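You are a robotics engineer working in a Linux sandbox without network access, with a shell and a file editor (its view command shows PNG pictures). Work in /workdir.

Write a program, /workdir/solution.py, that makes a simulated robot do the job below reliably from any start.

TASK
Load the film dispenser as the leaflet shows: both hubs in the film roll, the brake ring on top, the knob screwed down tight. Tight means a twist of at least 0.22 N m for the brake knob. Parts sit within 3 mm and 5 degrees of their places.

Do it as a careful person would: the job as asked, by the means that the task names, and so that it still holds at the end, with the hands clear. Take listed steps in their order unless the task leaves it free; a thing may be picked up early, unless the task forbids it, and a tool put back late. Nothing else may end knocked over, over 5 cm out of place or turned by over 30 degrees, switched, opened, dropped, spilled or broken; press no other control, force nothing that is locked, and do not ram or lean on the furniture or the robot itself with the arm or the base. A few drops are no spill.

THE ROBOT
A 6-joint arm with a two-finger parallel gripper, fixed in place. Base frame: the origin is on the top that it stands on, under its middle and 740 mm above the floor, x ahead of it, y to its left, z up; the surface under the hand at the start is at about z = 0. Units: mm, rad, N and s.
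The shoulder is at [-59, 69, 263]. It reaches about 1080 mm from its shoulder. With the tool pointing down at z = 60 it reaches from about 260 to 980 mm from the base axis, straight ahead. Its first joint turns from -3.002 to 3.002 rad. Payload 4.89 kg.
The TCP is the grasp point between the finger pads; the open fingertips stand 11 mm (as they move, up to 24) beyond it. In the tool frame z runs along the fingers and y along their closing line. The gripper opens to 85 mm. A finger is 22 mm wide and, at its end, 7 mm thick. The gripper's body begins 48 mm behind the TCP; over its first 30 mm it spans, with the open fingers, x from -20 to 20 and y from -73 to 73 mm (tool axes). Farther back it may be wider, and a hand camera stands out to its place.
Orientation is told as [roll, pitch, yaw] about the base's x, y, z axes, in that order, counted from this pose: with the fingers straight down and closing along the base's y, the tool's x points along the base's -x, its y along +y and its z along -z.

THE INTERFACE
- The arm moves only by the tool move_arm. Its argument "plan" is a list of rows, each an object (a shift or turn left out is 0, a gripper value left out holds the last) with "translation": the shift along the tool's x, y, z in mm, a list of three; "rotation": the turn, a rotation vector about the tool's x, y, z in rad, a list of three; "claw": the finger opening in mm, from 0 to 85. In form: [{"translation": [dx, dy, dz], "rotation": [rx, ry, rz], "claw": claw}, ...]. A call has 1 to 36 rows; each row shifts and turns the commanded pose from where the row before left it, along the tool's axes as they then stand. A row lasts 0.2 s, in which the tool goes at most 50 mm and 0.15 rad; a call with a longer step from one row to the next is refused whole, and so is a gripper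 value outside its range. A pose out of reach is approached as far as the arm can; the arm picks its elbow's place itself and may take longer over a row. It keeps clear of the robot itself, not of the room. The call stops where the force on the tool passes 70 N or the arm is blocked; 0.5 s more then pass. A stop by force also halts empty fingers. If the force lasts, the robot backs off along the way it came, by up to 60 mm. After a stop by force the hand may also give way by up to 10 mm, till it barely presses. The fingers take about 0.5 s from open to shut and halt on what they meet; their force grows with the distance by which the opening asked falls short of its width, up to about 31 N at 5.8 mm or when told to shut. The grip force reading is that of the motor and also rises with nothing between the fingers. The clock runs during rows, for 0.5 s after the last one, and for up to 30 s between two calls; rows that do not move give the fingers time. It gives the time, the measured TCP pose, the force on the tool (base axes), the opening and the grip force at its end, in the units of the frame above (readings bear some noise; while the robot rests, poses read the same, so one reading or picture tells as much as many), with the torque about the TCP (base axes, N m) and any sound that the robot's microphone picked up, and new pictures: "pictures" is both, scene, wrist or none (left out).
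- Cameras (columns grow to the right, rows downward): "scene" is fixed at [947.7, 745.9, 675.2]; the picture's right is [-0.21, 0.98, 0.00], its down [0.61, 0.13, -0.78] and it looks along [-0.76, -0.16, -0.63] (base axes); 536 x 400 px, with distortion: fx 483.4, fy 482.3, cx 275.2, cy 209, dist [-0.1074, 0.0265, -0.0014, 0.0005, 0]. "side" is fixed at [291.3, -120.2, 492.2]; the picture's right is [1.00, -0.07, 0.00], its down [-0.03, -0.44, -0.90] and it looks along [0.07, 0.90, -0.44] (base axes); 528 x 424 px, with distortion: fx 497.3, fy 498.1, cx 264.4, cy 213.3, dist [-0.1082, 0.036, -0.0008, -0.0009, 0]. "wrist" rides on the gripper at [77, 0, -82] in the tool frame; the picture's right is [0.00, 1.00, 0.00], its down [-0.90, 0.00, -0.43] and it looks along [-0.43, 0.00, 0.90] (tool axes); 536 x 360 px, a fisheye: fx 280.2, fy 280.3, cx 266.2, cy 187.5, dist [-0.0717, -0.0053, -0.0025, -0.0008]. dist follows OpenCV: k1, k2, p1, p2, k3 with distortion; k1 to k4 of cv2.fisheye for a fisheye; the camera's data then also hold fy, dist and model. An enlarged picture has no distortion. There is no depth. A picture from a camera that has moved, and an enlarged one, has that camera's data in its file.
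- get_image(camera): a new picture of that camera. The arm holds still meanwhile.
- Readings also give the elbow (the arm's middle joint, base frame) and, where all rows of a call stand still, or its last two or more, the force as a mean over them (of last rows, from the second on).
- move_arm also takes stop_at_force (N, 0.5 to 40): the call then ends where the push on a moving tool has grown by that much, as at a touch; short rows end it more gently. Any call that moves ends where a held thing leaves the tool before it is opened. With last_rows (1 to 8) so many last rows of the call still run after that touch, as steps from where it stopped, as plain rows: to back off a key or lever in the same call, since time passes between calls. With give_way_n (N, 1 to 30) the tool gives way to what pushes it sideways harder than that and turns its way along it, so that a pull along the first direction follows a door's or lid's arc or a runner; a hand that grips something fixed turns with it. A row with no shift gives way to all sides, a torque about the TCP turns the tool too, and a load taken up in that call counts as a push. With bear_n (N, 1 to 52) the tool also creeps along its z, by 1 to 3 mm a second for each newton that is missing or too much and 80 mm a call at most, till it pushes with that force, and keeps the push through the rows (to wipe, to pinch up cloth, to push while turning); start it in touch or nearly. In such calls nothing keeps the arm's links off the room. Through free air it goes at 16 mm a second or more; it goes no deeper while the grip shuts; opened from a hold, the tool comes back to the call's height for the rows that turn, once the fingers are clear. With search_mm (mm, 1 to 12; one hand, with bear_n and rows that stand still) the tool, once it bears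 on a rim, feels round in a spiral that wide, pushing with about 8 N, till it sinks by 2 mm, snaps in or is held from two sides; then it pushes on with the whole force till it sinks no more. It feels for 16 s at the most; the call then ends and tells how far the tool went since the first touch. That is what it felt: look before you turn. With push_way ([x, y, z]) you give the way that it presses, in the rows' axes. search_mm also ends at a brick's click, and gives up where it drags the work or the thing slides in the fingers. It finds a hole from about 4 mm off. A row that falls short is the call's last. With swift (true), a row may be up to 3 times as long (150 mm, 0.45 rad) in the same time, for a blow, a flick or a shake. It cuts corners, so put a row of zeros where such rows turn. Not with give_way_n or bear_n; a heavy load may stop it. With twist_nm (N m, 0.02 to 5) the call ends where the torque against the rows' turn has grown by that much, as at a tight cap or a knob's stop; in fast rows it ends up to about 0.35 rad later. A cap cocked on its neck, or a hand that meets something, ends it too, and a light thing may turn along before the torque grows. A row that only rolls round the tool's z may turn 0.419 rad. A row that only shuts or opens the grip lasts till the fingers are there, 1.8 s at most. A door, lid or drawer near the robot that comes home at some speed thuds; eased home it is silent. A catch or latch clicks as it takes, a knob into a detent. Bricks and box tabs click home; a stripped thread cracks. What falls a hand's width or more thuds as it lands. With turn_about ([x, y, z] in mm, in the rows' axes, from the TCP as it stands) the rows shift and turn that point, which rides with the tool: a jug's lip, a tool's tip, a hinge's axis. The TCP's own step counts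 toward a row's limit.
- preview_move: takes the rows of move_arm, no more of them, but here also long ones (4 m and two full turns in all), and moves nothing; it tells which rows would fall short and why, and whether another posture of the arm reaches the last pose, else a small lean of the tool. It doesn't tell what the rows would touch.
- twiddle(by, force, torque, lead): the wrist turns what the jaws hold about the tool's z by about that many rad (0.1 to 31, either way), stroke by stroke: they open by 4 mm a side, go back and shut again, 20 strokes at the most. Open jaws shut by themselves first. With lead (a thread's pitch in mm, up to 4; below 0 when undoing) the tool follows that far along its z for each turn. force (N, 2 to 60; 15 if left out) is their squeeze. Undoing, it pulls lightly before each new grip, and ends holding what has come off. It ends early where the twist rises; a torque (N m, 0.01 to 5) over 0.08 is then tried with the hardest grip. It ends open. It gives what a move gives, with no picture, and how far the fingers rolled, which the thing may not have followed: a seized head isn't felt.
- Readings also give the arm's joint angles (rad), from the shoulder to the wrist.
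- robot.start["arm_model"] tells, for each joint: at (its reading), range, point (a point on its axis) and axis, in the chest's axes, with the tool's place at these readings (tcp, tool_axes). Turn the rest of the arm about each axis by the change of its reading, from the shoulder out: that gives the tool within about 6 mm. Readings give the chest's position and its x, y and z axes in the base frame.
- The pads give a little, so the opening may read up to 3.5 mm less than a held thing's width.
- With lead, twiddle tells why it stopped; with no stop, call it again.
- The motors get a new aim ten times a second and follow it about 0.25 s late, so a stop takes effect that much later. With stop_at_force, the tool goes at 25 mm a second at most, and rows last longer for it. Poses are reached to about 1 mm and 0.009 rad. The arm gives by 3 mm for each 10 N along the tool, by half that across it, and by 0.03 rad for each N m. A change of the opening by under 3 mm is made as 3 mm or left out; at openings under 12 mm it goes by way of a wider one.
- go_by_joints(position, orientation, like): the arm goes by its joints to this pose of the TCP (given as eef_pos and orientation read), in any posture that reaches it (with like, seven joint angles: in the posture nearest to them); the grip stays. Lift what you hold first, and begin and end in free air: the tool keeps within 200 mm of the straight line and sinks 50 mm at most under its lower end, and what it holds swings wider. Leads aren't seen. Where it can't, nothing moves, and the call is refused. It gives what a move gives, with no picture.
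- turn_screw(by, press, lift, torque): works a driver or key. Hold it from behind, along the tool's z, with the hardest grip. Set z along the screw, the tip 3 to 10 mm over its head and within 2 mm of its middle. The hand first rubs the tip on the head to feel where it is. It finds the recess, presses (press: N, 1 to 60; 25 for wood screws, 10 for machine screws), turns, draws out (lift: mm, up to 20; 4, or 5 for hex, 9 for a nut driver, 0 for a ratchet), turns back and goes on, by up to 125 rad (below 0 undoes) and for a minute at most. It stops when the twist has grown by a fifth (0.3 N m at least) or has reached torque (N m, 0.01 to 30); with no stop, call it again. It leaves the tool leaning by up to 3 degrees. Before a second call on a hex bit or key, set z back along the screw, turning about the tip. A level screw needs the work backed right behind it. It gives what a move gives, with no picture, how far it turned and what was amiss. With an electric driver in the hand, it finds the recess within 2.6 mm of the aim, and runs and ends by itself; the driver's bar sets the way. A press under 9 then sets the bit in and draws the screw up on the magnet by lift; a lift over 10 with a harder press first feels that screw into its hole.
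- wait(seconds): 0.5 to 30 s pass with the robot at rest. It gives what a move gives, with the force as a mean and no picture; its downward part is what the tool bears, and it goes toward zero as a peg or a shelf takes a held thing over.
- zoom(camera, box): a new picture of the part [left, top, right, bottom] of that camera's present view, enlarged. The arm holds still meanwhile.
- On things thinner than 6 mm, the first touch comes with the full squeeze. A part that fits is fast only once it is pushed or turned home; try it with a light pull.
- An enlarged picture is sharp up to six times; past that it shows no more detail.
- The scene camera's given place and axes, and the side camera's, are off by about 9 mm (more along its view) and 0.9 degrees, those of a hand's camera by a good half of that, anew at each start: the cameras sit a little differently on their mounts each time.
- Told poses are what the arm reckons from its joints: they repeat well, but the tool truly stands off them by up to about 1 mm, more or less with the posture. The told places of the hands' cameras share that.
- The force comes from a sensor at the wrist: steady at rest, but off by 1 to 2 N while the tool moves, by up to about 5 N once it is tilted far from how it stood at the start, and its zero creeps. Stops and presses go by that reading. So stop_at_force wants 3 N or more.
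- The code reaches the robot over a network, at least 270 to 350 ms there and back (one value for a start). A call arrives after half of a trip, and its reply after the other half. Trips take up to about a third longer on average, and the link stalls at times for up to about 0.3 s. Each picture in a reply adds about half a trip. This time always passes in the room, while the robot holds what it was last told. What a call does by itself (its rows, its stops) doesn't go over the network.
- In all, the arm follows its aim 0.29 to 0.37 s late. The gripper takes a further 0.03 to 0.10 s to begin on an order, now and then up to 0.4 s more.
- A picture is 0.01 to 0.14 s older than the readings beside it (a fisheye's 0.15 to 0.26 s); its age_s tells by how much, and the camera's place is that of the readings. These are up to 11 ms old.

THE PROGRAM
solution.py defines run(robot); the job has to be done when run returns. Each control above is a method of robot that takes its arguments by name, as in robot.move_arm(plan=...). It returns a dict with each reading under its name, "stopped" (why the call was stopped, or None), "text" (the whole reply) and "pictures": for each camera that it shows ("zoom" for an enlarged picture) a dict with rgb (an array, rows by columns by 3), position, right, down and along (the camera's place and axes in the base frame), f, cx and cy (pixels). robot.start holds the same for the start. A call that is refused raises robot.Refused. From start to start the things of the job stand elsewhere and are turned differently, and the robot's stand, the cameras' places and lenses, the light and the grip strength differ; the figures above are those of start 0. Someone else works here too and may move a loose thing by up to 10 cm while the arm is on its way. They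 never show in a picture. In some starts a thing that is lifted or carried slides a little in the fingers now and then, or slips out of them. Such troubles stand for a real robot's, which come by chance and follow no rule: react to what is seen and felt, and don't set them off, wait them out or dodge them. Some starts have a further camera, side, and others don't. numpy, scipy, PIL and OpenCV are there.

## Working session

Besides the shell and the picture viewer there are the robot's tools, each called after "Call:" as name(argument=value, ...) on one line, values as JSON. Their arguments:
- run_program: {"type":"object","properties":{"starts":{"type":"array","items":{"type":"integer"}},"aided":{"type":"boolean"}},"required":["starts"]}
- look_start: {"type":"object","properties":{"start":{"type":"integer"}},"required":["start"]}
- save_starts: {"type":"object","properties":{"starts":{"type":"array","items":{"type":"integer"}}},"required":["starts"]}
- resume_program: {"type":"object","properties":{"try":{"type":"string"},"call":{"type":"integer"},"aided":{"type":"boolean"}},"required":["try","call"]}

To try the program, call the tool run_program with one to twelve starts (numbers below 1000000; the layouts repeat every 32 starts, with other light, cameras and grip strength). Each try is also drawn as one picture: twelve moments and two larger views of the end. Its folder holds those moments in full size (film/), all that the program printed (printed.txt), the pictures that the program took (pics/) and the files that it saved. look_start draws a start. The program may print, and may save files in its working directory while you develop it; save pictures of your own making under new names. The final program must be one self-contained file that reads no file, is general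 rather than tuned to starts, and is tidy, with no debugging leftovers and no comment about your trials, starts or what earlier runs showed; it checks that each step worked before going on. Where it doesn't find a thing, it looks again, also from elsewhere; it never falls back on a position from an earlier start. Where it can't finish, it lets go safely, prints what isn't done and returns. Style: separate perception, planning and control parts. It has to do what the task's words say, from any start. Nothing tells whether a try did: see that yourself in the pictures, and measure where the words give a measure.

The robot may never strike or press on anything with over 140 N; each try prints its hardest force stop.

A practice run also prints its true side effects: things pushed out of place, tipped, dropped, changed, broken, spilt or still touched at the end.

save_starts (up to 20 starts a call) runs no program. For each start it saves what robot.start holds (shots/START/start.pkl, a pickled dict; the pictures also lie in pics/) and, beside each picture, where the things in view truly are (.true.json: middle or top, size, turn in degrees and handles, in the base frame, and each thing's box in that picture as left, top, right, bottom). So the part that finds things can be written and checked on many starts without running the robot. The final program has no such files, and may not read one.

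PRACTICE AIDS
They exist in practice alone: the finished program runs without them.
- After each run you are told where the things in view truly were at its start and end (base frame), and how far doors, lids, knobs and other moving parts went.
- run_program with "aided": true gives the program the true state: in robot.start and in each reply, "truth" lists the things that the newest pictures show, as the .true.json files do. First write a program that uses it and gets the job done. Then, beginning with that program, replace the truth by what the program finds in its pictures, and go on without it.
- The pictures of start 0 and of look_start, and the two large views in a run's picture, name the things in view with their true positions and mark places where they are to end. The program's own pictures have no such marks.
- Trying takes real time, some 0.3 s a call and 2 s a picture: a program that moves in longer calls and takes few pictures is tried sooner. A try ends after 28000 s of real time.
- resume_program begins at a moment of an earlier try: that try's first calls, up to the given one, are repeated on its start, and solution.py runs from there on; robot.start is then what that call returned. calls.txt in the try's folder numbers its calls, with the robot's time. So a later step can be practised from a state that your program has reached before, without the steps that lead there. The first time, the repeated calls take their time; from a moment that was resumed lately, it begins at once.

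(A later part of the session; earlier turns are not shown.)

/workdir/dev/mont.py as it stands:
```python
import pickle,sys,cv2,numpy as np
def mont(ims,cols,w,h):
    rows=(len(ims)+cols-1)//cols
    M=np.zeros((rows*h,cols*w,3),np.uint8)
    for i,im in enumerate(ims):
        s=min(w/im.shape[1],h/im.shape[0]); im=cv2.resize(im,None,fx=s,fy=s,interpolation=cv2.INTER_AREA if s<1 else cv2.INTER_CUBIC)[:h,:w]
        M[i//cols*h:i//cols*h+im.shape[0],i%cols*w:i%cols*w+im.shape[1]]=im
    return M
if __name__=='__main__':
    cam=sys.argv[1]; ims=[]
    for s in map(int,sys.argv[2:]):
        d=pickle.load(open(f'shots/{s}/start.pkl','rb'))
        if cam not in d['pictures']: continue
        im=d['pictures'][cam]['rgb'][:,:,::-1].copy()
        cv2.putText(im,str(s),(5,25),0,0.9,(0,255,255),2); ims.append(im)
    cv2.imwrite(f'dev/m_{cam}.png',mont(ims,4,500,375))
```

View /workdir/runs/025_start808/film.png

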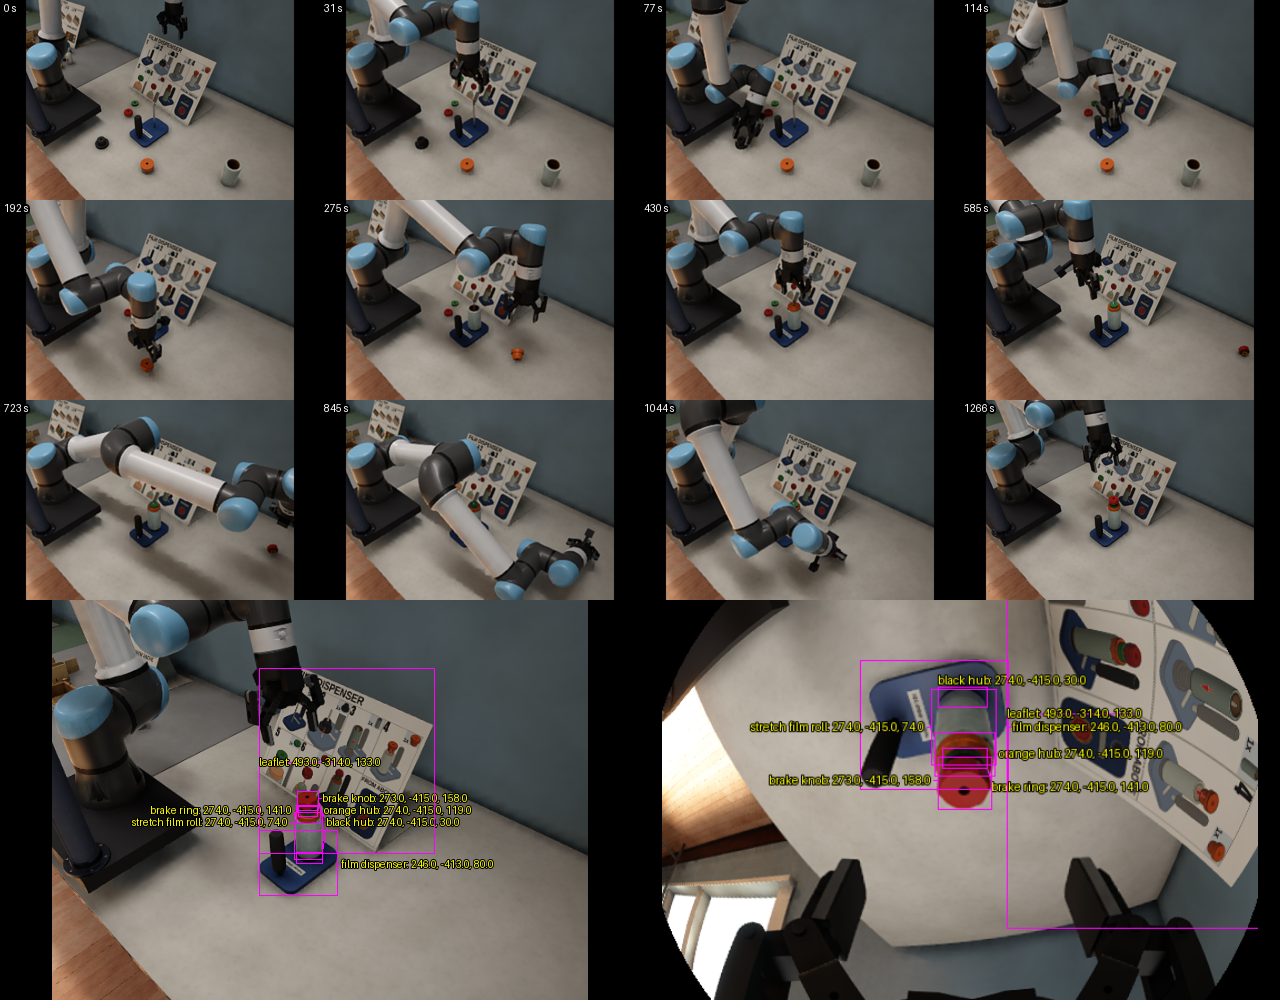

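Call:
run_program(starts=[417,518,619,720,821,922,127,228,329,430,531,632])

```text
start 417: the program ran to its end; ended at 843 s after 397 calls; force stops 0; side effects: none; picture: runs/026_start417/film.png
truly, at the start (base frame, mm): film dispenser middle [318.0, -270.0, 80.0], turned 165.0 degrees; black hub middle [67.0, -521.0, 16.0], turned 157.0 degrees; stretch film roll middle [244.0, -717.0, 50.0], turned -59.0 degrees; orange hub middle [118.0, -733.0, 17.0], turned -175.0 degrees; brake ring middle [114.0, -344.0, 5.0], turned 161.0 degrees; brake knob middle [109.0, -413.0, 13.0], turned 178.0 degrees
truly, at the end (base frame, mm): film dispenser middle [316.0, -267.0, 80.0], turned 167.0 degrees; black hub middle [322.0, -240.0, 30.0], turned 74.0 degrees; stretch film roll middle [322.0, -240.0, 74.0], turned -88.0 degrees; orange hub middle [323.0, -241.0, 119.0], turned -146.0 degrees; brake ring middle [323.0, -241.0, 141.0], turned 110.0 degrees; brake knob middle [323.0, -241.0, 158.0], turned -178.0 degrees; leaflet middle [508.0, -391.0, 133.0], turned -91.0 degrees
[55] black hub left the fingers.
[137] fingers could not get round the black hub.
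[146] brake knob was not where it had been seen.
[192] film roll left the fingers.
[275] orange hub left the fingers.
[357] brake knob left the fingers.
[397] The dispenser is loaded and its knob is tight.
[397] END t 841.2

start 518: the program ran to its end; ended at 558 s after 262 calls; force stops 0; side effects: none; picture: runs/026_start518/film.png
truly, at the start (base frame, mm): film dispenser middle [211.0, -527.0, 80.0], turned 59.0 degrees; black hub middle [270.0, -325.0, 16.0], turned 149.0 degrees; stretch film roll middle [235.0, -799.0, 50.0], turned -34.0 degrees; orange hub middle [57.0, -698.0, 17.0], turned 42.0 degrees; brake ring middle [293.0, -236.0, 5.0], turned -107.0 degrees; brake knob middle [263.0, -148.0, 13.0], turned -105.0 degrees
truly, at the end (base frame, mm): film dispenser middle [211.0, -527.0, 80.0], turned 59.0 degrees; black hub middle [235.0, -541.0, 30.0], turned 136.0 degrees; stretch film roll middle [236.0, -541.0, 74.0], turned -97.0 degrees; orange hub middle [186.0, -548.0, 35.0], turned 80.0 degrees; brake ring middle [293.0, -236.0, 5.0], turned -107.0 degrees; brake knob middle [263.0, -148.0, 13.0], turned -105.0 degrees; leaflet middle [476.0, -482.0, 133.0], turned -96.0 degrees
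[51] black hub was not where it had been seen.
[127] orange hub left the fingers.
[150] orange hub left the fingers.
[173] fingers could not get round the orange hub.
[186] fingers could not get round the orange hub.
[262] Not done: orange hub, brake ring, brake knob.
[262] END t 557.4

start 619: the program ran to its end; ended at 543 s after 212 calls; force stops 0; side effects: none; picture: runs/026_start619/film.png
truly, at the start (base frame, mm): film dispenser middle [398.0, -294.0, 80.0], turned 40.0 degrees; black hub middle [361.0, 122.0, 16.0], turned -77.0 degrees; stretch film roll middle [502.0, -186.0, 50.0], turned 51.0 degrees; orange hub middle [768.0, -269.0, 17.0], turned -139.0 degrees; brake ring middle [599.0, -133.0, 5.0], turned -118.0 degrees; brake knob middle [487.0, -43.0, 13.0], turned 47.0 degrees; leaflet middle [682.0, 91.0, 133.0], turned -47.0 degrees
truly, at the end (base frame, mm): film dispenser middle [398.0, -294.0, 80.0], turned 40.0 degrees; black hub middle [416.0, -315.0, 30.0], turned 25.0 degrees; stretch film roll middle [416.0, -314.0, 74.0], turned 22.0 degrees; orange hub middle [416.0, -315.0, 119.0], turned -166.0 degrees; brake ring middle [416.0, -315.0, 141.0], turned 85.0 degrees; brake knob middle [416.0, -315.0, 158.0], turned -4.0 degrees
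[89] film roll was not where it had been seen.
[212] The dispenser is loaded and its knob is tight.
[212] END t 541.2

start 720: the program ran to its end; ended at 525 s after 212 calls; force stops 0; side effects: none; picture: runs/026_start720/film.png
truly, at the start (base frame, mm): film dispenser middle [822.0, 255.0, 80.0], turned 164.0 degrees; black hub middle [602.0, 278.0, 16.0], turned 134.0 degrees; stretch film roll middle [1046.0, 193.0, 50.0], turned -109.0 degrees; orange hub middle [672.0, 92.0, 17.0], turned -23.0 degrees; brake ring middle [584.0, 142.0, 5.0], turned 93.0 degrees; brake knob middle [472.0, 329.0, 13.0], turned -119.0 degrees
truly, at the end (base frame, mm): film dispenser middle [821.0, 256.0, 80.0], turned 165.0 degrees; black hub middle [829.0, 283.0, 30.0], turned 38.0 degrees; stretch film roll middle [829.0, 283.0, 74.0], turned -71.0 degrees; orange hub middle [829.0, 283.0, 119.0], turned 177.0 degrees; brake ring middle [828.0, 283.0, 141.0], turned 79.0 degrees; brake knob middle [828.0, 283.0, 158.0], turned 63.0 degrees; leaflet middle [840.0, 515.0, 133.0], turned -14.0 degrees
[151] brake ring was not where it had been seen.
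[212] The dispenser is loaded and its knob is tight.
[212] END t 523.6

start 821: the program ran to its end; ended at 529 s after 213 calls; force stops 0; side effects: none; picture: runs/026_start821/film.png
truly, at the start (base frame, mm): film dispenser middle [702.0, 31.0, 80.0], turned 81.0 degrees; black hub middle [641.0, 258.0, 16.0], turned 99.0 degrees; stretch film roll middle [776.0, 368.0, 50.0], turned 125.0 degrees; orange hub middle [880.0, 201.0, 17.0], turned 99.0 degrees; brake ring middle [798.0, 182.0, 5.0], turned 100.0 degrees; brake knob middle [528.0, 219.0, 13.0], turned -170.0 degrees
truly, at the end (base frame, mm): film dispenser middle [702.0, 31.0, 80.0], turned 81.0 degrees; black hub middle [729.0, 26.0, 30.0], turned -105.0 degrees; stretch film roll middle [729.0, 26.0, 74.0], turned 85.0 degrees; orange hub middle [729.0, 26.0, 119.0], turned -88.0 degrees; brake ring middle [729.0, 26.0, 141.0], turned 121.0 degrees; brake knob middle [729.0, 26.0, 158.0], turned -172.0 degrees
[48] black hub left the fingers.
[213] The dispenser is loaded and its knob is tight.
[213] END t 527.1

start 922: the program ran to its end; ended at 601 s after 408 calls; force stops 0; side effects: none; picture: runs/026_start922/film.png
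truly, at the start (base frame, mm): film dispenser middle [512.0, 573.0, 80.0], turned 48.0 degrees; black hub middle [346.0, 772.0, 16.0], turned 109.0 degrees; stretch film roll middle [573.0, 729.0, 50.0], turned -132.0 degrees; orange hub middle [423.0, 893.0, 17.0], turned -148.0 degrees; brake ring middle [76.0, 482.0, 5.0], turned -142.0 degrees; brake knob middle [263.0, 740.0, 13.0], turned -42.0 degrees; leaflet middle [83.0, 827.0, 133.0], turned 58.0 degrees
truly, at the end (base frame, mm): film dispenser middle [512.0, 573.0, 80.0], turned 48.0 degrees; black hub middle [346.0, 772.0, 16.0], turned 109.0 degrees; stretch film roll middle [573.0, 729.0, 50.0], turned -132.0 degrees; orange hub middle [423.0, 893.0, 17.0], turned -148.0 degrees; brake ring middle [76.0, 482.0, 5.0], turned -142.0 degrees; brake knob middle [263.0, 740.0, 13.0], turned -42.0 degrees; leaflet middle [83.0, 827.0, 133.0], turned 58.0 degrees
[147] film roll is nowhere to be seen.
[274] film roll is nowhere to be seen.
[408] Not done: black hub, film roll, orange hub, brake ring, brake knob.
[408] END t 594.2

start 127: the program ran to its end; ended at 520 s after 211 calls; force stops 0; side effects: none; picture: runs/026_start127/film.png
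truly, at the start (base frame, mm): film dispenser middle [584.0, -141.0, 80.0], turned -113.0 degrees; black hub middle [309.0, 9.0, 16.0], turned 153.0 degrees; stretch film roll middle [751.0, -277.0, 50.0], turned -129.0 degrees; orange hub middle [341.0, -158.0, 17.0], turned -160.0 degrees; brake ring middle [566.0, -326.0, 5.0], turned 65.0 degrees; brake knob middle [537.0, 35.0, 13.0], turned -93.0 degrees
truly, at the end (base frame, mm): film dispenser middle [581.0, -139.0, 80.0], turned -113.0 degrees; black hub middle [556.0, -128.0, 30.0], turned -110.0 degrees; stretch film roll middle [556.0, -128.0, 74.0], turned 57.0 degrees; orange hub middle [556.0, -128.0, 119.0], turned -138.0 degrees; brake ring middle [556.0, -128.0, 141.0], turned 84.0 degrees; brake knob middle [556.0, -128.0, 158.0], turned 74.0 degrees; leaflet middle [683.0, 125.0, 133.0], turned -46.0 degrees
[211] The dispenser is loaded and its knob is tight.
[211] END t 518.1

start 228: the program ran to its end; ended at 470 s after 195 calls; force stops 0; side effects: none; picture: runs/026_start228/film.png
truly, at the start (base frame, mm): film dispenser middle [185.0, 507.0, 80.0], turned 54.0 degrees; black hub middle [332.0, 725.0, 16.0], turned -99.0 degrees; stretch film roll middle [493.0, 667.0, 50.0], turned -17.0 degrees; orange hub middle [488.0, 841.0, 17.0], turned -120.0 degrees; brake ring middle [381.0, 823.0, 5.0], turned -127.0 degrees; brake knob middle [356.0, 541.0, 13.0], turned -166.0 degrees
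truly, at the end (base frame, mm): film dispenser middle [186.0, 505.0, 80.0], turned 53.0 degrees; black hub middle [209.0, 488.0, 30.0], turned -48.0 degrees; stretch film roll middle [209.0, 488.0, 74.0], turned -97.0 degrees; orange hub middle [208.0, 488.0, 119.0], turned -118.0 degrees; brake ring middle [208.0, 488.0, 141.0], turned -147.0 degrees; brake knob middle [208.0, 488.0, 158.0], turned -76.0 degrees
[195] The dispenser is loaded and its knob is tight.
[195] END t 468.9

start 329: the program ran to its end; ended at 520 s after 203 calls; force stops 0; side effects: none; picture: runs/026_start329/film.png
truly, at the start (base frame, mm): film dispenser middle [74.0, 560.0, 80.0], turned -35.0 degrees; black hub middle [190.0, 189.0, 16.0], turned -152.0 degrees; stretch film roll middle [272.0, 700.0, 50.0], turned -2.0 degrees; orange hub middle [133.0, 277.0, 17.0], turned -161.0 degrees; brake ring middle [226.0, 581.0, 5.0], turned 87.0 degrees; brake knob middle [266.0, 397.0, 13.0], turned -86.0 degrees
truly, at the end (base frame, mm): film dispenser middle [72.0, 557.0, 80.0], turned -34.0 degrees; black hub middle [56.0, 533.0, 30.0], turned 51.0 degrees; stretch film roll middle [56.0, 533.0, 74.0], turned -107.0 degrees; orange hub middle [56.0, 534.0, 119.0], turned 136.0 degrees; brake ring middle [56.0, 533.0, 141.0], turned 99.0 degrees; brake knob middle [57.0, 534.0, 158.0], turned 153.0 degrees; leaflet middle [-141.0, 487.0, 133.0], turned 91.0 degrees
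[203] The dispenser is loaded and its knob is tight.
[203] END t 518.5

start 430: the program ran to its end; ended at 606 s after 281 calls; force stops 0; side effects: none; picture: runs/026_start430/film.png
truly, at the start (base frame, mm): film dispenser middle [877.0, 328.0, 80.0], turned -65.0 degrees; black hub middle [641.0, 125.0, 16.0], turned -27.0 degrees; stretch film roll middle [1029.0, 155.0, 50.0], turned 22.0 degrees; orange hub middle [842.0, 184.0, 17.0], turned 120.0 degrees; brake ring middle [755.0, 171.0, 5.0], turned -47.0 degrees; brake knob middle [458.0, 304.0, 13.0], turned 153.0 degrees
truly, at the end (base frame, mm): film dispenser middle [874.0, 327.0, 80.0], turned -65.0 degrees; black hub middle [850.0, 316.0, 30.0], turned -14.0 degrees; stretch film roll middle [849.0, 316.0, 74.0], turned 54.0 degrees; orange hub middle [850.0, 316.0, 119.0], turned 177.0 degrees; brake ring middle [850.0, 316.0, 141.0], turned -89.0 degrees; brake knob middle [850.0, 316.0, 158.0], turned -43.0 degrees; leaflet middle [769.0, 581.0, 133.0], turned 0.0 degrees
[47] black hub was not where it had been seen.
[93] film roll left the fingers.
[117] film roll left the fingers.
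[157] orange hub was not where it had been seen.
[281] The dispenser is loaded and its knob is tight.
[281] END t 604.7

start 531: the program ran to its end; ended at 906 s after 463 calls; force stops 0; side effects: none; picture: runs/026_start531/film.png
truly, at the start (base frame, mm): film dispenser middle [615.0, 28.0, 80.0], turned -99.0 degrees; black hub middle [415.0, -129.0, 16.0], turned 128.0 degrees; stretch film roll middle [607.0, -104.0, 50.0], turned 162.0 degrees; orange hub middle [845.0, 6.0, 17.0], turned 140.0 degrees; brake ring middle [330.0, -254.0, 5.0], turned -46.0 degrees; brake knob middle [299.0, -174.0, 13.0], turned 165.0 degrees; leaflet middle [302.0, 216.0, 133.0], turned 2.0 degrees
truly, at the end (base frame, mm): film dispenser middle [612.0, 28.0, 80.0], turned -99.0 degrees; black hub middle [584.0, 32.0, 30.0], turned -116.0 degrees; stretch film roll middle [585.0, 33.0, 74.0], turned -176.0 degrees; orange hub middle [585.0, 33.0, 119.0], turned 56.0 degrees; brake ring middle [585.0, 33.0, 141.0], turned 33.0 degrees; brake knob middle [585.0, 33.0, 158.0], turned 69.0 degrees; leaflet middle [302.0, 216.0, 133.0], turned 2.0 degrees
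[98] film roll left the fingers.
[136] film roll left the fingers.
[463] The dispenser is loaded and its knob is tight.
[463] END t 904.6

start 632: the program ran to its end; ended at 505 s after 211 calls; force stops 0; side effects: none; picture: runs/026_start632/film.png
truly, at the start (base frame, mm): film dispenser middle [795.0, 276.0, 80.0], turned 5.0 degrees; black hub middle [647.0, 316.0, 16.0], turned 168.0 degrees; stretch film roll middle [1019.0, 91.0, 50.0], turned -177.0 degrees; orange hub middle [629.0, 186.0, 17.0], turned 39.0 degrees; brake ring middle [792.0, 133.0, 5.0], turned -9.0 degrees; brake knob middle [527.0, 244.0, 13.0], turned 45.0 degrees
truly, at the end (base frame, mm): film dispenser middle [794.0, 274.0, 80.0], turned 3.0 degrees; black hub middle [795.0, 247.0, 30.0], turned -152.0 degrees; stretch film roll middle [796.0, 247.0, 74.0], turned -169.0 degrees; orange hub middle [796.0, 247.0, 119.0], turned -124.0 degrees; brake ring middle [795.0, 247.0, 141.0], turned -2.0 degrees; brake knob middle [795.0, 247.0, 158.0], turned -124.0 degrees; leaflet middle [796.0, 555.0, 133.0], turned 3.0 degrees
[211] The dispenser is loaded and its knob is tight.
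[211] END t 503.9
```

```bash
cd /workdir && grep -n -E 'film roll|spots|leaflet|calibrate' runs/026_start922/debug.txt | cut -c1-150 | head -60; cat dev/vl.py dev/vw.py; ls runs/026_start922
```

```text
1:leaflet 0.68 [178. 788.] 56.0
2:leaflet 0.88 [166. 794.] 56.0
4:spots wrist 0 [[502.0, 542.0, 16.0]]
14: calibrate [ 5.7 3.8 -9.9] [-1.6 6.8 -9.3] [533.1 553.5 -0. ]
16:leaflet 0.63 [166. 770.] 58.00000000000001
17:spots wrist 1 [[346.0, 770.0, 16.0], [94.0, 302.0, 16.0], [520.0, 1148.0, 16.0]]
19:spots wrist 2 [[238.0, 488.0, 100.0], [346.0, 764.0, 100.0], [142.0, 194.0, 100.0]]
20: examine film roll log 6 m 0.12 None  1.0s
21: examine film roll log 7 m 0.34 None  1.1s
22: examine film roll log 8 m 0.20 None  0.6s
23:spots wrist 3 [[424.0, 896.0, 16.0], [70.0, 656.0, 16.0]]
25:spots wrist 4 [[82.0, 488.0, 16.0]]
27:spots wrist 5 [[262.0, 740.0, 16.0]]
29:LOCATE film roll
30:spots wrist 6 [[136.0, 386.0, 100.0], [346.0, 764.0, 100.0], [136.0, 194.0, 100.0]]
31: examine film roll log 12 m 0.27 None  1.0s
32: examine film roll log 13 m 0.37 None  1.0s
33: examine film roll log 14 m 0.30 None  0.6s
35:spots wrist 7 [[574.0, 704.0, 50.0], [406.0, 686.0, 100.0], [358.0, 170.0, 100.0]]
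36: examine film roll log 15 m 0.78 None  1.1s
37: examine film roll log 16 m 0.67 None  1.6s
38: examine film roll log 17 m 0.26 None  1.1s
39: examine film roll log 18 m 0.71 None  1.0s
40:spots scene 8 [[592.0, 710.0, 50.0], [490.0, 614.0, 100.0], [-44.0, 188.0, 100.0]]
42:spots wrist 9 [[586.0, 716.0, 50.0], [412.0, 722.0, 100.0], [868.0, 854.0, 100.0]]
43: examine film roll log 19 m 0.56 None  1.2s
44: examine film roll log 20 m 0.86 [573.4 728.9 -0.5] t0.0  1.2s
45: examine film roll log 21 m 0.34 None  1.0s
46: examine film roll log 22 m 0.35 None  0.8s
48: examine film roll log 23 m 0.89 None  1.4s
50:spots wrist 10 [[580.0, 716.0, 50.0], [394.0, 710.0, 100.0], [82.0, 206.0, 100.0]]
51: examine film roll log 24 m 0.80 None  1.2s
52: examine film roll log 25 m 0.64 None  1.5s
53: examine film roll log 26 m 0.34 None  1.1s
54: examine film roll log 27 m 0.45 None  0.8s
55:spots side 11 [[328.0, 500.0, 100.0], [574.0, 752.0, 50.0], [586.0, 818.0, 50.0]]
57:spots wrist 12 [[574.0, 710.0, 50.0], [358.0, 686.0, 100.0], [58.0, 182.0, 100.0]]
58: examine film roll log 28 m 0.80 None  1.0s
59: examine film roll log 29 m 0.29 None  1.1s
60: examine film roll log 30 m 0.32 None  1.0s
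61: examine film roll log 31 m 0.46 None  0.7s
63:spots wrist 13 [[400.0, 728.0, 100.0], [574.0, 722.0, 100.0], [184.0, 842.0, 100.0]]
64: examine film roll log 32 m 0.32 None  1.0s
65: examine film roll log 33 m 0.90 None  1.1s
66: examine film roll log 34 m 0.80 None  1.1s
67: examine film roll log 35 m 0.66 None  0.7s
69:spots wrist 14 [[580.0, 722.0, 50.0], [88.0, 152.0, 100.0], [538.0, 338.0, 100.0]]
70: examine film roll log 36 m 0.96 None  0.8s
71: examine film roll log 37 m 0.05 None  1.3s
72: examine film roll log 38 m 0.47 None  0.7s
73: examine film roll log 39 m 0.84 None  0.9s
75:spots wrist 15 [[400.0, 686.0, 100.0], [580.0, 704.0, 50.0], [844.0, 818.0, 100.0]]
76: examine film roll log 40 m 0.26 None  1.1s
77: examine film roll log 41 m 0.55 None  1.5s
78: examine film roll log 42 m 0.76 None  1.0s
79: examine film roll log 43 m 0.26 None  1.0s
81:spots wrist 16 [[292.0, 1148.0, 50.0], [430.0, 734.0, 100.0], [832.0, 1010.0, 50.0]]
82: examine film roll log 44 m 0.41 None  0.8s
83: examine film roll log 45 m 0.06 None  1.1s
84: examine film roll log 46 m 0.25 None  0.9s
import sys,pickle,glob; sys.path.insert(0,'dev')
from sol import *
from mont import mont
def thing_of(e): return dispenser_with(e['n']) if e['name']=='film dispenser' else [p for p in PARTS if p.name==e['name']][0]
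def view_of(e):
    v=View(e['pic']); v.pose=e['vpose']; v.blockers=[(s,e['tool']) for s in hand_model(round(e['opening'])).solids]
    for n,p in e['places'].items():
        if n!=e['name']: v.blockers+=[(s,p) for s in thing_of(dict(name=n,n=e['n'])).solids]
    return v
def getlog(r):
    r,_,s=str(r).partition('.'); return pickle.load(open(glob.glob(f'runs/{int(r):03d}_start{s or "*"}')[0]+'/log.pkl','rb'))
def draw(e,label,pose=None):
    v=view_of(e); im=(255*(v.rgb/255.)**.6).astype(np.uint8)[:,:,::-1].copy()
    _,px,nr=outline(thing_of(e),e['pose'] if pose is None else pose,v,8)
    if len(px):
        o,f=edge_offsets(v,px,nr,3)
        for q,ok in zip(px,f&(abs(o)<1.5)): cv2.circle(im,tuple(np.round(q).astype(int)),2,(0,255,0) if ok else (255,0,255),-1)
    cv2.putText(im,label,(5,22),0,.7,(0,255,255),2); return im
def save(ims):
    k=6 if len(ims)>15 else 5 if len(ims)>8 else 4 if len(ims)>3 else len(ims); w=min(500,1900//k)
    cv2.imwrite('dev/a.png',mont(ims,k,w,w))
if __name__=='__main__':
    ims=[]
    for a in sys.argv[1:]:
        r,_,ii=a.partition(':'); L=getlog(r)
        for i in (map(int,ii.split(',')) if ii else range(len(L))): e=L[i]; ims.append(draw(e,f"{r}:{i} {e.get('kind')} {e['merit']:.2f}"))
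    save(ims)
import sys,pickle,glob; sys.path.insert(0,'dev')
from sol import *
from mont import mont
ims=[]
for a in sys.argv[1:]:
    r,_,ii=a.partition(':'); rr,_,s=r.partition('.')
    W=pickle.load(open(f'runs/{int(rr):03d}_start{s}/wide.pkl','rb'))
    for i in map(int,ii.split(',')):
        e=W[i]; im=e['pic']['rgb'][:,:,::-1].copy(); v=View(e['pic'])
        T=e['truth'].get({'film roll':'stretch film roll'}.get(e['name'],e['name']))
        if T: cv2.circle(im,tuple(v.project(np.array(T['centre']))[0].astype(int)),35,(0,255,0))
        cv2.putText(im,f"{r}:{i} {e['name']}",(5,22),0,.7,(0,255,255),2); ims.append(im)
cv2.imwrite('dev/a.png',mont(ims,3,536,380))
calls.txt
debug.txt
film
film.png
log.pkl
pics
printed.txt
solution.py
wide.pkl
```

```bash
cd /workdir && grep -n 'left the fingers' runs/026_start518/debug.txt; awk '/#123 /,/#190 /' runs/026_start518/debug.txt | cut -c1-165
```

```text
126:>> Setback: the orange hub left the fingers.
149:>> Setback: the orange hub left the fingers.
#123 move 1 t186 [ 56.6 -697.6 101. ] F [0.7, -0.3, 0.2] Tz 0.0 w 72.5 g 0.2
#124 move 12 t190 [ 56.5 -697.7 46. ] F [0.8, 0.5, 1.3] Tz 0.02 w 72.5 g 0.0
 confirm orange hub log 34 m 0.93 [ 56.7 -697.8 0.5] t0.0 moved [-0.1 0.1 0.2] 0.2s
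#126 move 11 t193 [ 56.5 -697.6 46.1] F [0.9, 0.5, 1.3] Tz 0.01 w 49.2 g 25.6
#127 move 3 t195 [ 56.6 -697.1 80.2] F [0.7, -0.1, -0.8] Tz -0.02 w 38.4 g 0.0 stopped in row 3: the held thing left the tool; the commanded pose is now the measured
>> Setback: the orange hub left the fingers.
#128 move 7 t197 [ 56.5 -696.8 206.8] F [1.2, 0.0, -0.1] Tz -0.02 w 38.4 g 0.0
INSPECT_SPINDLE orange hub
#129 move 1 t199 [ 56.4 -696.8 206.5] F [1.2, 0.0, -0.2] Tz -0.02 w 85.1 g 0.1
#131 move 11 t202 [ 278.8 -566.4 251.9] F [0.1, -0.4, 0.5] Tz -0.03 w 85.1 g 0.0
 confirm film dispenser log 35 m 0.81 [ 233.8 -540.8 -0.5] t0.0 moved [-0.2 -0.1 -0.5] 0.3s
 on_spindle orange hub log 37 m 0.22 None  0.7s
LOCATE orange hub
spots wrist 10 [[46.0, -718.0, 16.0], [-140.0, -730.0, 16.0]]
 examine orange hub log 38 m 0.98 [ 56.5 -712.6 -0.2] t0.0  0.2s
PICK_UP orange hub
pick lean 0.00 roll 2.3 w 50 op 72.0 release None
#138 move 4 t208 [ 278.8 -566.4 251.9] F [0.4, -0.3, 0.4] Tz -0.03 w 72.0 g 0.1
#140 move 9 t211 [ 55.8 -713.2 198.2] F [0.8, 0.2, 0.3] Tz 0.0 w 72.0 g 0.1
#142 move 9 t217 [ 57.3 -712.3 100.2] F [0.8, -0.2, 0.3] Tz 0.01 w 72.0 g 0.0
 confirm orange hub log 39 m 0.98 [ 58.6 -712.2 0.2] t0.1 moved [2.1 0.4 0.4] 0.2s
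#144 move 1 t218 [ 58.8 -712.3 99.9] F [1.0, 0.0, 0.2] Tz -0.01 w 72.0 g 0.1
#145 move 11 t222 [ 58.3 -712.1 45.4] F [0.4, -0.1, 0.9] Tz 0.0 w 72.0 g 0.0
 confirm orange hub log 40 m 0.94 [ 58.6 -712.1 0.5] t0.0 moved [0. 0.1 0.3] 0.2s
#147 move 10 t225 [ 58.4 -712.1 45.5] F [0.6, 0.0, 1.0] Tz 0.0 w 49.7 g 25.5
#148 move 3 t227 [ 58.4 -712. 80.4] F [0.7, 0.4, -0.3] Tz -0.02 w 49.7 g 25.5
THREAD orange hub
#150 move 20 t231 [ 142. -591.8 228.2] F [1.0, 0.1, 0.4] Tz -0.01 w 37.3 g 0.0 heard: thud stopped in row 14: the held thing left the tool; the commanded pose is now
>> Setback: the orange hub left the fingers.
INSPECT_SPINDLE orange hub
#151 move 1 t232 [ 142.2 -591.6 228.1] F [1.2, -0.1, 0.2] Tz 0.0 w 85.1 g 0.0
#153 move 7 t235 [ 278.4 -566.6 251.8] F [0.1, -0.4, 0.2] Tz -0.02 w 85.1 g 0.0
 confirm film dispenser log 41 m 0.79 [ 234.5 -541.1 0. ] t0.1 moved [ 0.6 -0.3 0. ] 0.3s
 on_spindle orange hub log 43 m 0.36 None  0.6s
LOCATE orange hub
spots wrist 11 [[166.0, -556.0, 16.0], [-140.0, -730.0, 16.0]]
 examine orange hub log 44 m 0.96 [ 191.4 -550.3 15.9] t71.1  1.1s
PICK_UP orange hub
DRAW_CLEAR orange hub
#160 move 26 t249 [ 278.4 -566.6 251.8] F [0.4, -0.7, 0.1] Tz -0.03 w 0.0 g 21.0
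#162 move 18 t254 [ 141.5 -609.2 201.9] F [2.7, 0.6, 2.9] Tz 0.3 w 0.0 g 20.9
 confirm film dispenser log 45 m 0.78 [ 234.7 -542.2 0.5] t0.1 moved [ 0.3 -1. 0.5] 0.3s
#165 move 9 t260 [ 140.7 -609.1 95. ] F [2.8, 0.7, 4.0] Tz 0.31 w 0.0 g 21.1
#166 move 11 t264 [ 161.3 -562.6 74. ] F [2.6, 0.5, 3.1] Tz 0.3 w 0.0 g 21.0
#167 move 20 t267 [ 159.7 -563.6 61.9] F [2.0, 0.7, 4.0] Tz 0.29 w 0.0 g 21.1 stopped in row 16 FORCE
#168 move 1 t268 [ 159.9 -563.8 61.8] F [-0.1, -0.3, 6.0] Tz 0.3 w 0.0 g 20.6
#169 move 7 t271 [ 137.8 -573.7 61.7] F [2.6, 0.7, 2.5] Tz 0.26 w 0.0 g 20.9
#170 move 1 t272 [ 137.8 -573.6 69. ] F [2.8, 0.4, 3.3] Tz 0.29 w 0.0 g 20.9
#171 move 6 t274 [ 117.8 -620.5 89.4] F [3.1, 0.4, 3.1] Tz 0.34 w 0.0 g 21.0
LOCATE orange hub
spots wrist 12 [[196.0, -526.0, 16.0]]
 examine orange hub log 46 m 0.99 [ 202.9 -549. 29.6] t69.5  0.7s
>> Setback: the fingers could not get round the orange hub.
PICK_UP orange hub
DRAW_CLEAR orange hub
 confirm film dispenser log 47 m 0.76 [ 235.2 -541.5 0.3] t0.1 moved [ 0.8 -0.3 0.3] 0.3s
#178 move 18 t285 [ 116.1 -575.6 109.3] F [3.0, 1.2, 3.7] Tz 0.0 w 0.0 g 21.0
#179 move 12 t288 [ 163.5 -555.9 88.9] F [2.9, 1.2, 2.8] Tz 0.01 w 0.0 g 21.0
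#180 move 20 t291 [ 163.4 -556.3 82.6] F [2.9, 1.4, 4.3] Tz -0.02 w 0.0 g 20.9 stopped in row 9 FORCE
#181 move 1 t292 [ 163.3 -556.4 82.6] F [2.8, 1.5, 6.8] Tz -0.03 w 0.0 g 21.4
#182 move 7 t294 [ 140.8 -565.1 81.5] F [3.1, 0.7, 3.1] Tz 0.08 w 0.0 g 20.6
#183 move 1 t295 [ 141.1 -565.2 89.5] F [2.2, 1.5, 3.3] Tz -0.08 w 0.0 g 21.2
#184 move 6 t297 [ 93.7 -584.8 109.3] F [3.0, 1.1, 2.5] Tz 0.03 w 0.0 g 21.0
LOCATE orange hub
spots wrist 13 [[202.0, -538.0, 16.0]]
 examine orange hub log 48 m 1.00 [ 201.4 -549.5 29.7] t69.1  0.6s
>> Setback: the fingers could not get round the orange hub.
PICK_UP orange hub
DRAW_CLEAR orange hub
 confirm film dispenser log 49 m 0.81 [ 235.1 -541.3 0.2] t0.1 moved [ 0.7 -0.2 0.2] 0.3s
#191 move 2 t306 [ 114.3 -577.9 109.2] F [2.1, 0.3, 2.6] Tz 0.08 w 0.0 g 20.8
#192 move 12 t310 [ 162. -558.7 89.1] F [2.3, 1.3, 2.8] Tz -0.04 w 0.0 g 21.3
#193 move 20 t313 [ 161.9 -558.7 82.3] F [2.5, 1.3, 3.6] Tz -0.01 w 0.0 g 20.7 stopped in row 10 FORCE
#194 move 1 t314 [ 161.9 -558.8 82.1] F [2.6, 1.2, 6.0] Tz -0.01 w 0.0 g 21.0
#195 move 5 t316 [ 144.1 -565.8 80.9] F [2.9, 1.5, 2.4] Tz -0.04 w 0.0 g 21.0
#196 move 1 t317 [ 144.2 -565.9 89.3] F [3.1, 0.9, 3.4] Tz 0.03 w 0.0 g 20.9
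#197 move 6 t319 [ 95.9 -585.4 109.8] F [2.8, 1.3, 2.7] Tz -0.01 w 0.0 g 20.8
LOCATE orange hub
spots wrist 14 [[202.0, -538.0, 16.0]]
 examine orange hub log 50 m 1.00 [ 201. -547.2 29.6] t69.5  0.6s
>> Setback: the fingers could not get round the orange hub.
PICK_UP orange hub
DRAW_CLEAR orange hub
LOCATE orange hub
spots wrist 15 [[202.0, -538.0, 16.0]]
 examine orange hub log 51 m 1.00 [ 201. -547.3 29.6] t69.5  0.6s
>> Setback: the fingers could not get round the orange hub.
PICK_UP orange hub
DRAW_CLEAR orange hub
LOCATE orange hub
spots wrist 16 [[202.0, -538.0, 16.0]]
 examine orange hub log 52 m 1.00 [ 201. -547.3 29.6] t69.5  0.6s
>> Setback: the fingers could not get round the orange hub.
PICK_UP orange hub
DRAW_CLEAR orange hub
LOCATE orange hub
spots wrist 17 [[202.0, -538.0, 16.0]]
 examine orange hub log 53 m 1.00 [ 201. -547.3 29.6] t69.5  0.6s
>> Setback: the fingers could not get round the orange hub.
PICK_UP orange hub
DRAW_CLEAR orange hub
LOCATE orange hub
spots wrist 18 [[202.0, -538.0, 16.0]]
 examine orange hub log 54 m 1.00 [ 201. -547.4 29.6] t69.5  0.6s
>> Setback: the fingers could not get round the orange hub.
PICK_UP orange hub
DRAW_CLEAR orange hub
LOCATE orange hub
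spots wrist 19 [[202.0, -538.0, 16.0]]
 examine orange hub log 55 m 1.00 [ 201. -547.3 29.6] t69.5  0.7s
>> Setback: the fingers could not get round the orange hub.
PICK_UP orange hub
DRAW_CLEAR orange hub
LOCATE orange hub
spots wrist 20 [[202.0, -538.0, 16.0]]
 examine orange hub log 56 m 1.00 [ 201. -547.3 29.6] t69.5  0.6s
>> Setback: the fingers could not get round the orange hub.
PICK_UP orange hub
DRAW_CLEAR orange hub
LOCATE orange hub
spots wrist 21 [[202.0, -538.0, 16.0]]
 examine orange hub log 57 m 1.00 [ 201. -547.3 29.7] t69.6  0.7s
>> Setback: the fingers could not get round the orange hub.
PICK_UP orange hub
DRAW_CLEAR orange hub
LOCATE orange hub
spots wrist 22 [[202.0, -538.0, 16.0]]
 examine orange hub log 58 m 1.00 [ 201. -547.2 29.6] t69.5  0.7s
>> Setback: the fingers could not get round the orange hub.
PICK_UP orange hub
DRAW_CLEAR orange hub
LOCATE orange hub
spots wrist 23 [[202.0, -538.0, 16.0]]
 examine orange hub log 59 m 1.00 [ 201. -547.3 29.6] t69.5  0.7s
>> Setback: the fingers could not get round the orange hub.
PICK_UP orange hub
DRAW_CLEAR orange hub
LOCATE orange hub
spots wrist 24 [[202.0, -538.0, 16.0]]
 examine orange hub log 60 m 1.00 [ 201. -547.2 29.6] t69.5  0.7s
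>> Setback: the fingers could not get round the orange hub.
PICK_UP orange hub
DRAW_CLEAR orange hub
LOCATE orange hub
spots wrist 25 [[202.0, -538.0, 16.0]]
 examine orange hub log 61 m 1.00 [ 201. -547.3 29.6] t69.5  0.6s
>> Setback: the fingers could not get round the orange hub.
PICK_UP orange hub
DRAW_CLEAR orange hub
LOCATE orange hub
spots wrist 26 [[202.0, -538.0, 16.0]]
 examine orange hub log 62 m 1.00 [ 201. -547.3 29.7] t69.6  0.7s
>> Setback: the fingers could not get round the orange hub.
PICK_UP orange hub
DRAW_CLEAR orange hub
LOCATE orange hub
spots wrist 27 [[202.0, -538.0, 16.0]]
 examine orange hub log 63 m 1.00 [ 201. -547.2 29.6] t69.5  0.6s
>> Setback: the fingers could not get round the orange hub.
PICK_UP orange hub
DRAW_CLEAR orange hub
LOCATE orange hub
spots wrist 28 [[202.0, -538.0, 16.0]]
 examine orange hub log 64 m 1.00 [ 201. -547.3 29.6] t69.5  0.7s
>> Setback: the fingers could not get round the orange hub.
PICK_UP orange hub
DRAW_CLEAR orange hub
LOCATE orange hub
spots wrist 29 [[202.0, -538.0, 16.0]]
 examine orange hub log 65 m 1.00 [ 200.9 -547.3 29.6] t69.5  0.6s
>> Setback: the fingers could not get round the orange hub.
PICK_UP orange hub
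DRAW_CLEAR orange hub
LOCATE orange hub
spots wrist 30 [[202.0, -538.0, 16.0]]
 examine orange hub log 66 m 1.00 [ 201. -547.2 29.6] t69.5  0.6s
>> Setback: the fingers could not get round the orange hub.
PICK_UP orange hub
DRAW_CLEAR orange hub
LOCATE orange hub
spots wrist 31 [[202.0, -538.0, 16.0]]
 examine orange hub log 67 m 1.00 [ 201. -547.3 29.6] t69.5  0.6s
>> Setback: the fingers could not get round the orange hub.
PICK_UP orange hub
DRAW_CLEAR orange hub
LOCATE orange hub
spots wrist 32 [[202.0, -538.0, 16.0]]
 examine orange hub log 68 m 1.00 [ 201. -547.3 29.7] t69.6  0.7s
>> Setback: the fingers could not get round the orange hub.
PICK_UP orange hub
DRAW_CLEAR orange hub
LOCATE orange hub
spots wrist 33 [[202.0, -538.0, 16.0]]
 examine orange hub log 69 m 1.00 [ 201. -547.3 29.6] t69.5  0.6s
>> Setback: the fingers could not get round the orange hub.
PICK_UP orange hub
DRAW_CLEAR orange hub
LOCATE orange hub
spots wrist 34 [[202.0, -538.0, 16.0]]
 examine orange hub log 70 m 1.00 [ 201. -547.3 29.6] t69.5  0.6s
>> Setback: the fingers could not get round the orange hub.
PICK_UP orange hub
DRAW_CLEAR orange hub
LOCATE orange hub
spots wrist 35 [[202.0, -538.0, 16.0]]
 examine orange hub log 71 m 1.00 [ 201. -547.3 29.6] t69.5  0.6s
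>> Setback: the fingers could not get round the orange hub.
PICK_UP orange hub
DRAW_CLEAR orange hub
LOCATE orange hub
spots wrist 36 [[202.0, -538.0, 16.0]]
 examine orange hub log 72 m 1.00 [ 201. -547.3 29.6] t69.5  0.6s
>> Setback: the fingers could not get round the orange hub.
PICK_UP orange hub
DRAW_CLEAR orange hub
LOCATE orange hub
spots wrist 37 [[202.0, -538.0, 16.0]]
 examine orange hub log 73 m 1.00 [ 201. -547.4 29.6] t69.5  0.6s
>> Setback: the fingers could not get round the orange hub.
PICK_UP orange hub
DRAW_CLEAR orange hub
LOCATE orange hub
spots wrist 38 [[202.0, -538.0, 16.0]]
 examine orange hub log 74 m 1.00 [ 201. -547.2 29.6] t69.5  0.7s
>> Setback: the fingers could not get round the orange hub.
PICK_UP orange hub
DRAW_CLEAR orange hub
LOCATE orange hub
spots wrist 39 [[202.0, -538.0, 16.0]]
 examine orange hub log 75 m 1.00 [ 201. -547.4 29.6] t69.5  0.6s
>> Setback: the fingers could not get round the orange hub.
PICK_UP orange hub
DRAW_CLEAR orange hub
LOCATE orange hub
spots wrist 40 [[202.0, -538.0, 16.0]]
 examine orange hub log 76 m 1.00 [ 201. -547.3 29.6] t69.6  0.6s
>> Setback: the fingers could not get round the orange hub.
PICK_UP orange hub
DRAW_CLEAR orange hub
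LOCATE orange hub
spots wrist 41 [[202.0, -538.0, 16.0]]
 examine orange hub log 77 m 1.00 [ 201. -547.2 29.6] t69.5  0.6s
>> Setback: the fingers could not get round the orange hub.
PICK_UP orange hub
DRAW_CLEAR orange hub
LOCATE orange hub
spots wrist 42 [[202.0, -538.0, 16.0]]
 examine orange hub log 78 m 1.00 [ 201. -547.3 29.6] t69.5  0.6s
>> Setback: the fingers could not get round the orange hub.
PICK_UP orange hub
DRAW_CLEAR orange hub
LOCATE orange hub
spots wrist 43 [[202.0, -538.0, 16.0]]
 examine orange hub log 79 m 1.00 [ 201. -547.3 29.6] t69.5  0.6s
>> Setback: the fingers could not get round the orange hub.
PICK_UP orange hub
DRAW_CLEAR orange hub
LOCATE orange hub
spots wrist 44 [[202.0, -538.0, 16.0]]
 examine orange hub log 80 m 1.00 [ 201. -547.2 29.6] t69.5  0.6s
>> Setback: the fingers could not get round the orange hub.
PICK_UP orange hub
DRAW_CLEAR orange hub
LOCATE orange hub
spots wrist 45 [[202.0, -538.0, 16.0]]
 examine orange hub log 81 m 1.00 [ 201. -547.2 29.6] t69.5  0.6s
>> Setback: the fingers could not get round the orange hub.
#262 move 5 t557 [ 96.6 -585.6 201.7] F [3.3, 0.4, 2.7] Tz 0.1 w 0.0 g 21.2
>> Not done: orange hub, brake ring, brake knob.
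>> END t 557.4
```

```bash
cd /workdir && python dev/vl.py 26.922:15,20,23,24,28,33,36,39 && cp dev/a.png dev/b.png && python dev/vw.py 26.922:2,7,9,8,11,14 && sed -n 1,40p dev/src/03_fit.py
```

```text
# ======================================================================================
# Perception
# ======================================================================================

# Bounds on log(red / green), log(blue / green) and log(brightness), each counted from the bench's own.
COLOURS = {
    "black": ((-0.25, -0.35, -9), (0.35, 0.2, -0.75)),
    "white": ((-0.12, -0.12, -0.7), (0.12, 0.12, 9)),
    "film": ((-0.17, -0.08, -1.2), (-0.04, 0.025, 0.3)),
    "orange": ((0.33, -9, -1.5), (1.3, -0.27, 9)),
    "green": ((-9, -9, -2), (-0.22, -0.15, 9)),
    "red": ((0.33, -0.22, -2.5), (9, 0.2, 9)),
    "blue": ((-9, 0.16, -2), (0.0, 9, 9))}


class View:
    """A picture with its lens, the camera's pose, and the (solid, pose) pairs that may block the sight."""

    def __init__(self, picture, mount_error=None):
        self.rgb = picture["rgb"]
        self.shape = np.array(self.rgb.shape[1::-1])
        self.lens = np.array([[picture["f"], 0, picture["cx"]],
                              [0, picture.get("fy", picture["f"]), picture["cy"]], [0, 0, 1.0]])
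        self.distortion = np.array(picture.get("dist", np.zeros(5)), float)
        self.fisheye = picture.get("model") == "fisheye"
        axes = np.column_stack([picture["right"], picture["down"], picture["along"]])
        self.told = frame(Rotation.from_matrix(axes).as_matrix(), picture["position"])
        self.pose = self.told if mount_error is None else self.told @ mount_error
        self.blockers = []
        self._gradients = {}

    @property
    def eye(self):
        return self.pose[:3, 3]

    def project(self, points):
        """Pixels of the points; those far outside the lens's field land far outside the picture."""
        local = apply(np.linalg.inv(self.pose), np.reshape(points, (-1, 3)))
        ahead = unit(local)[:, 2] > (0.7 if self.distortion.any() and not self.fisheye else 0.25)
        flat = local[:, :2] / np.where(ahead, local[:, 2], np.inf)[:, None]
```

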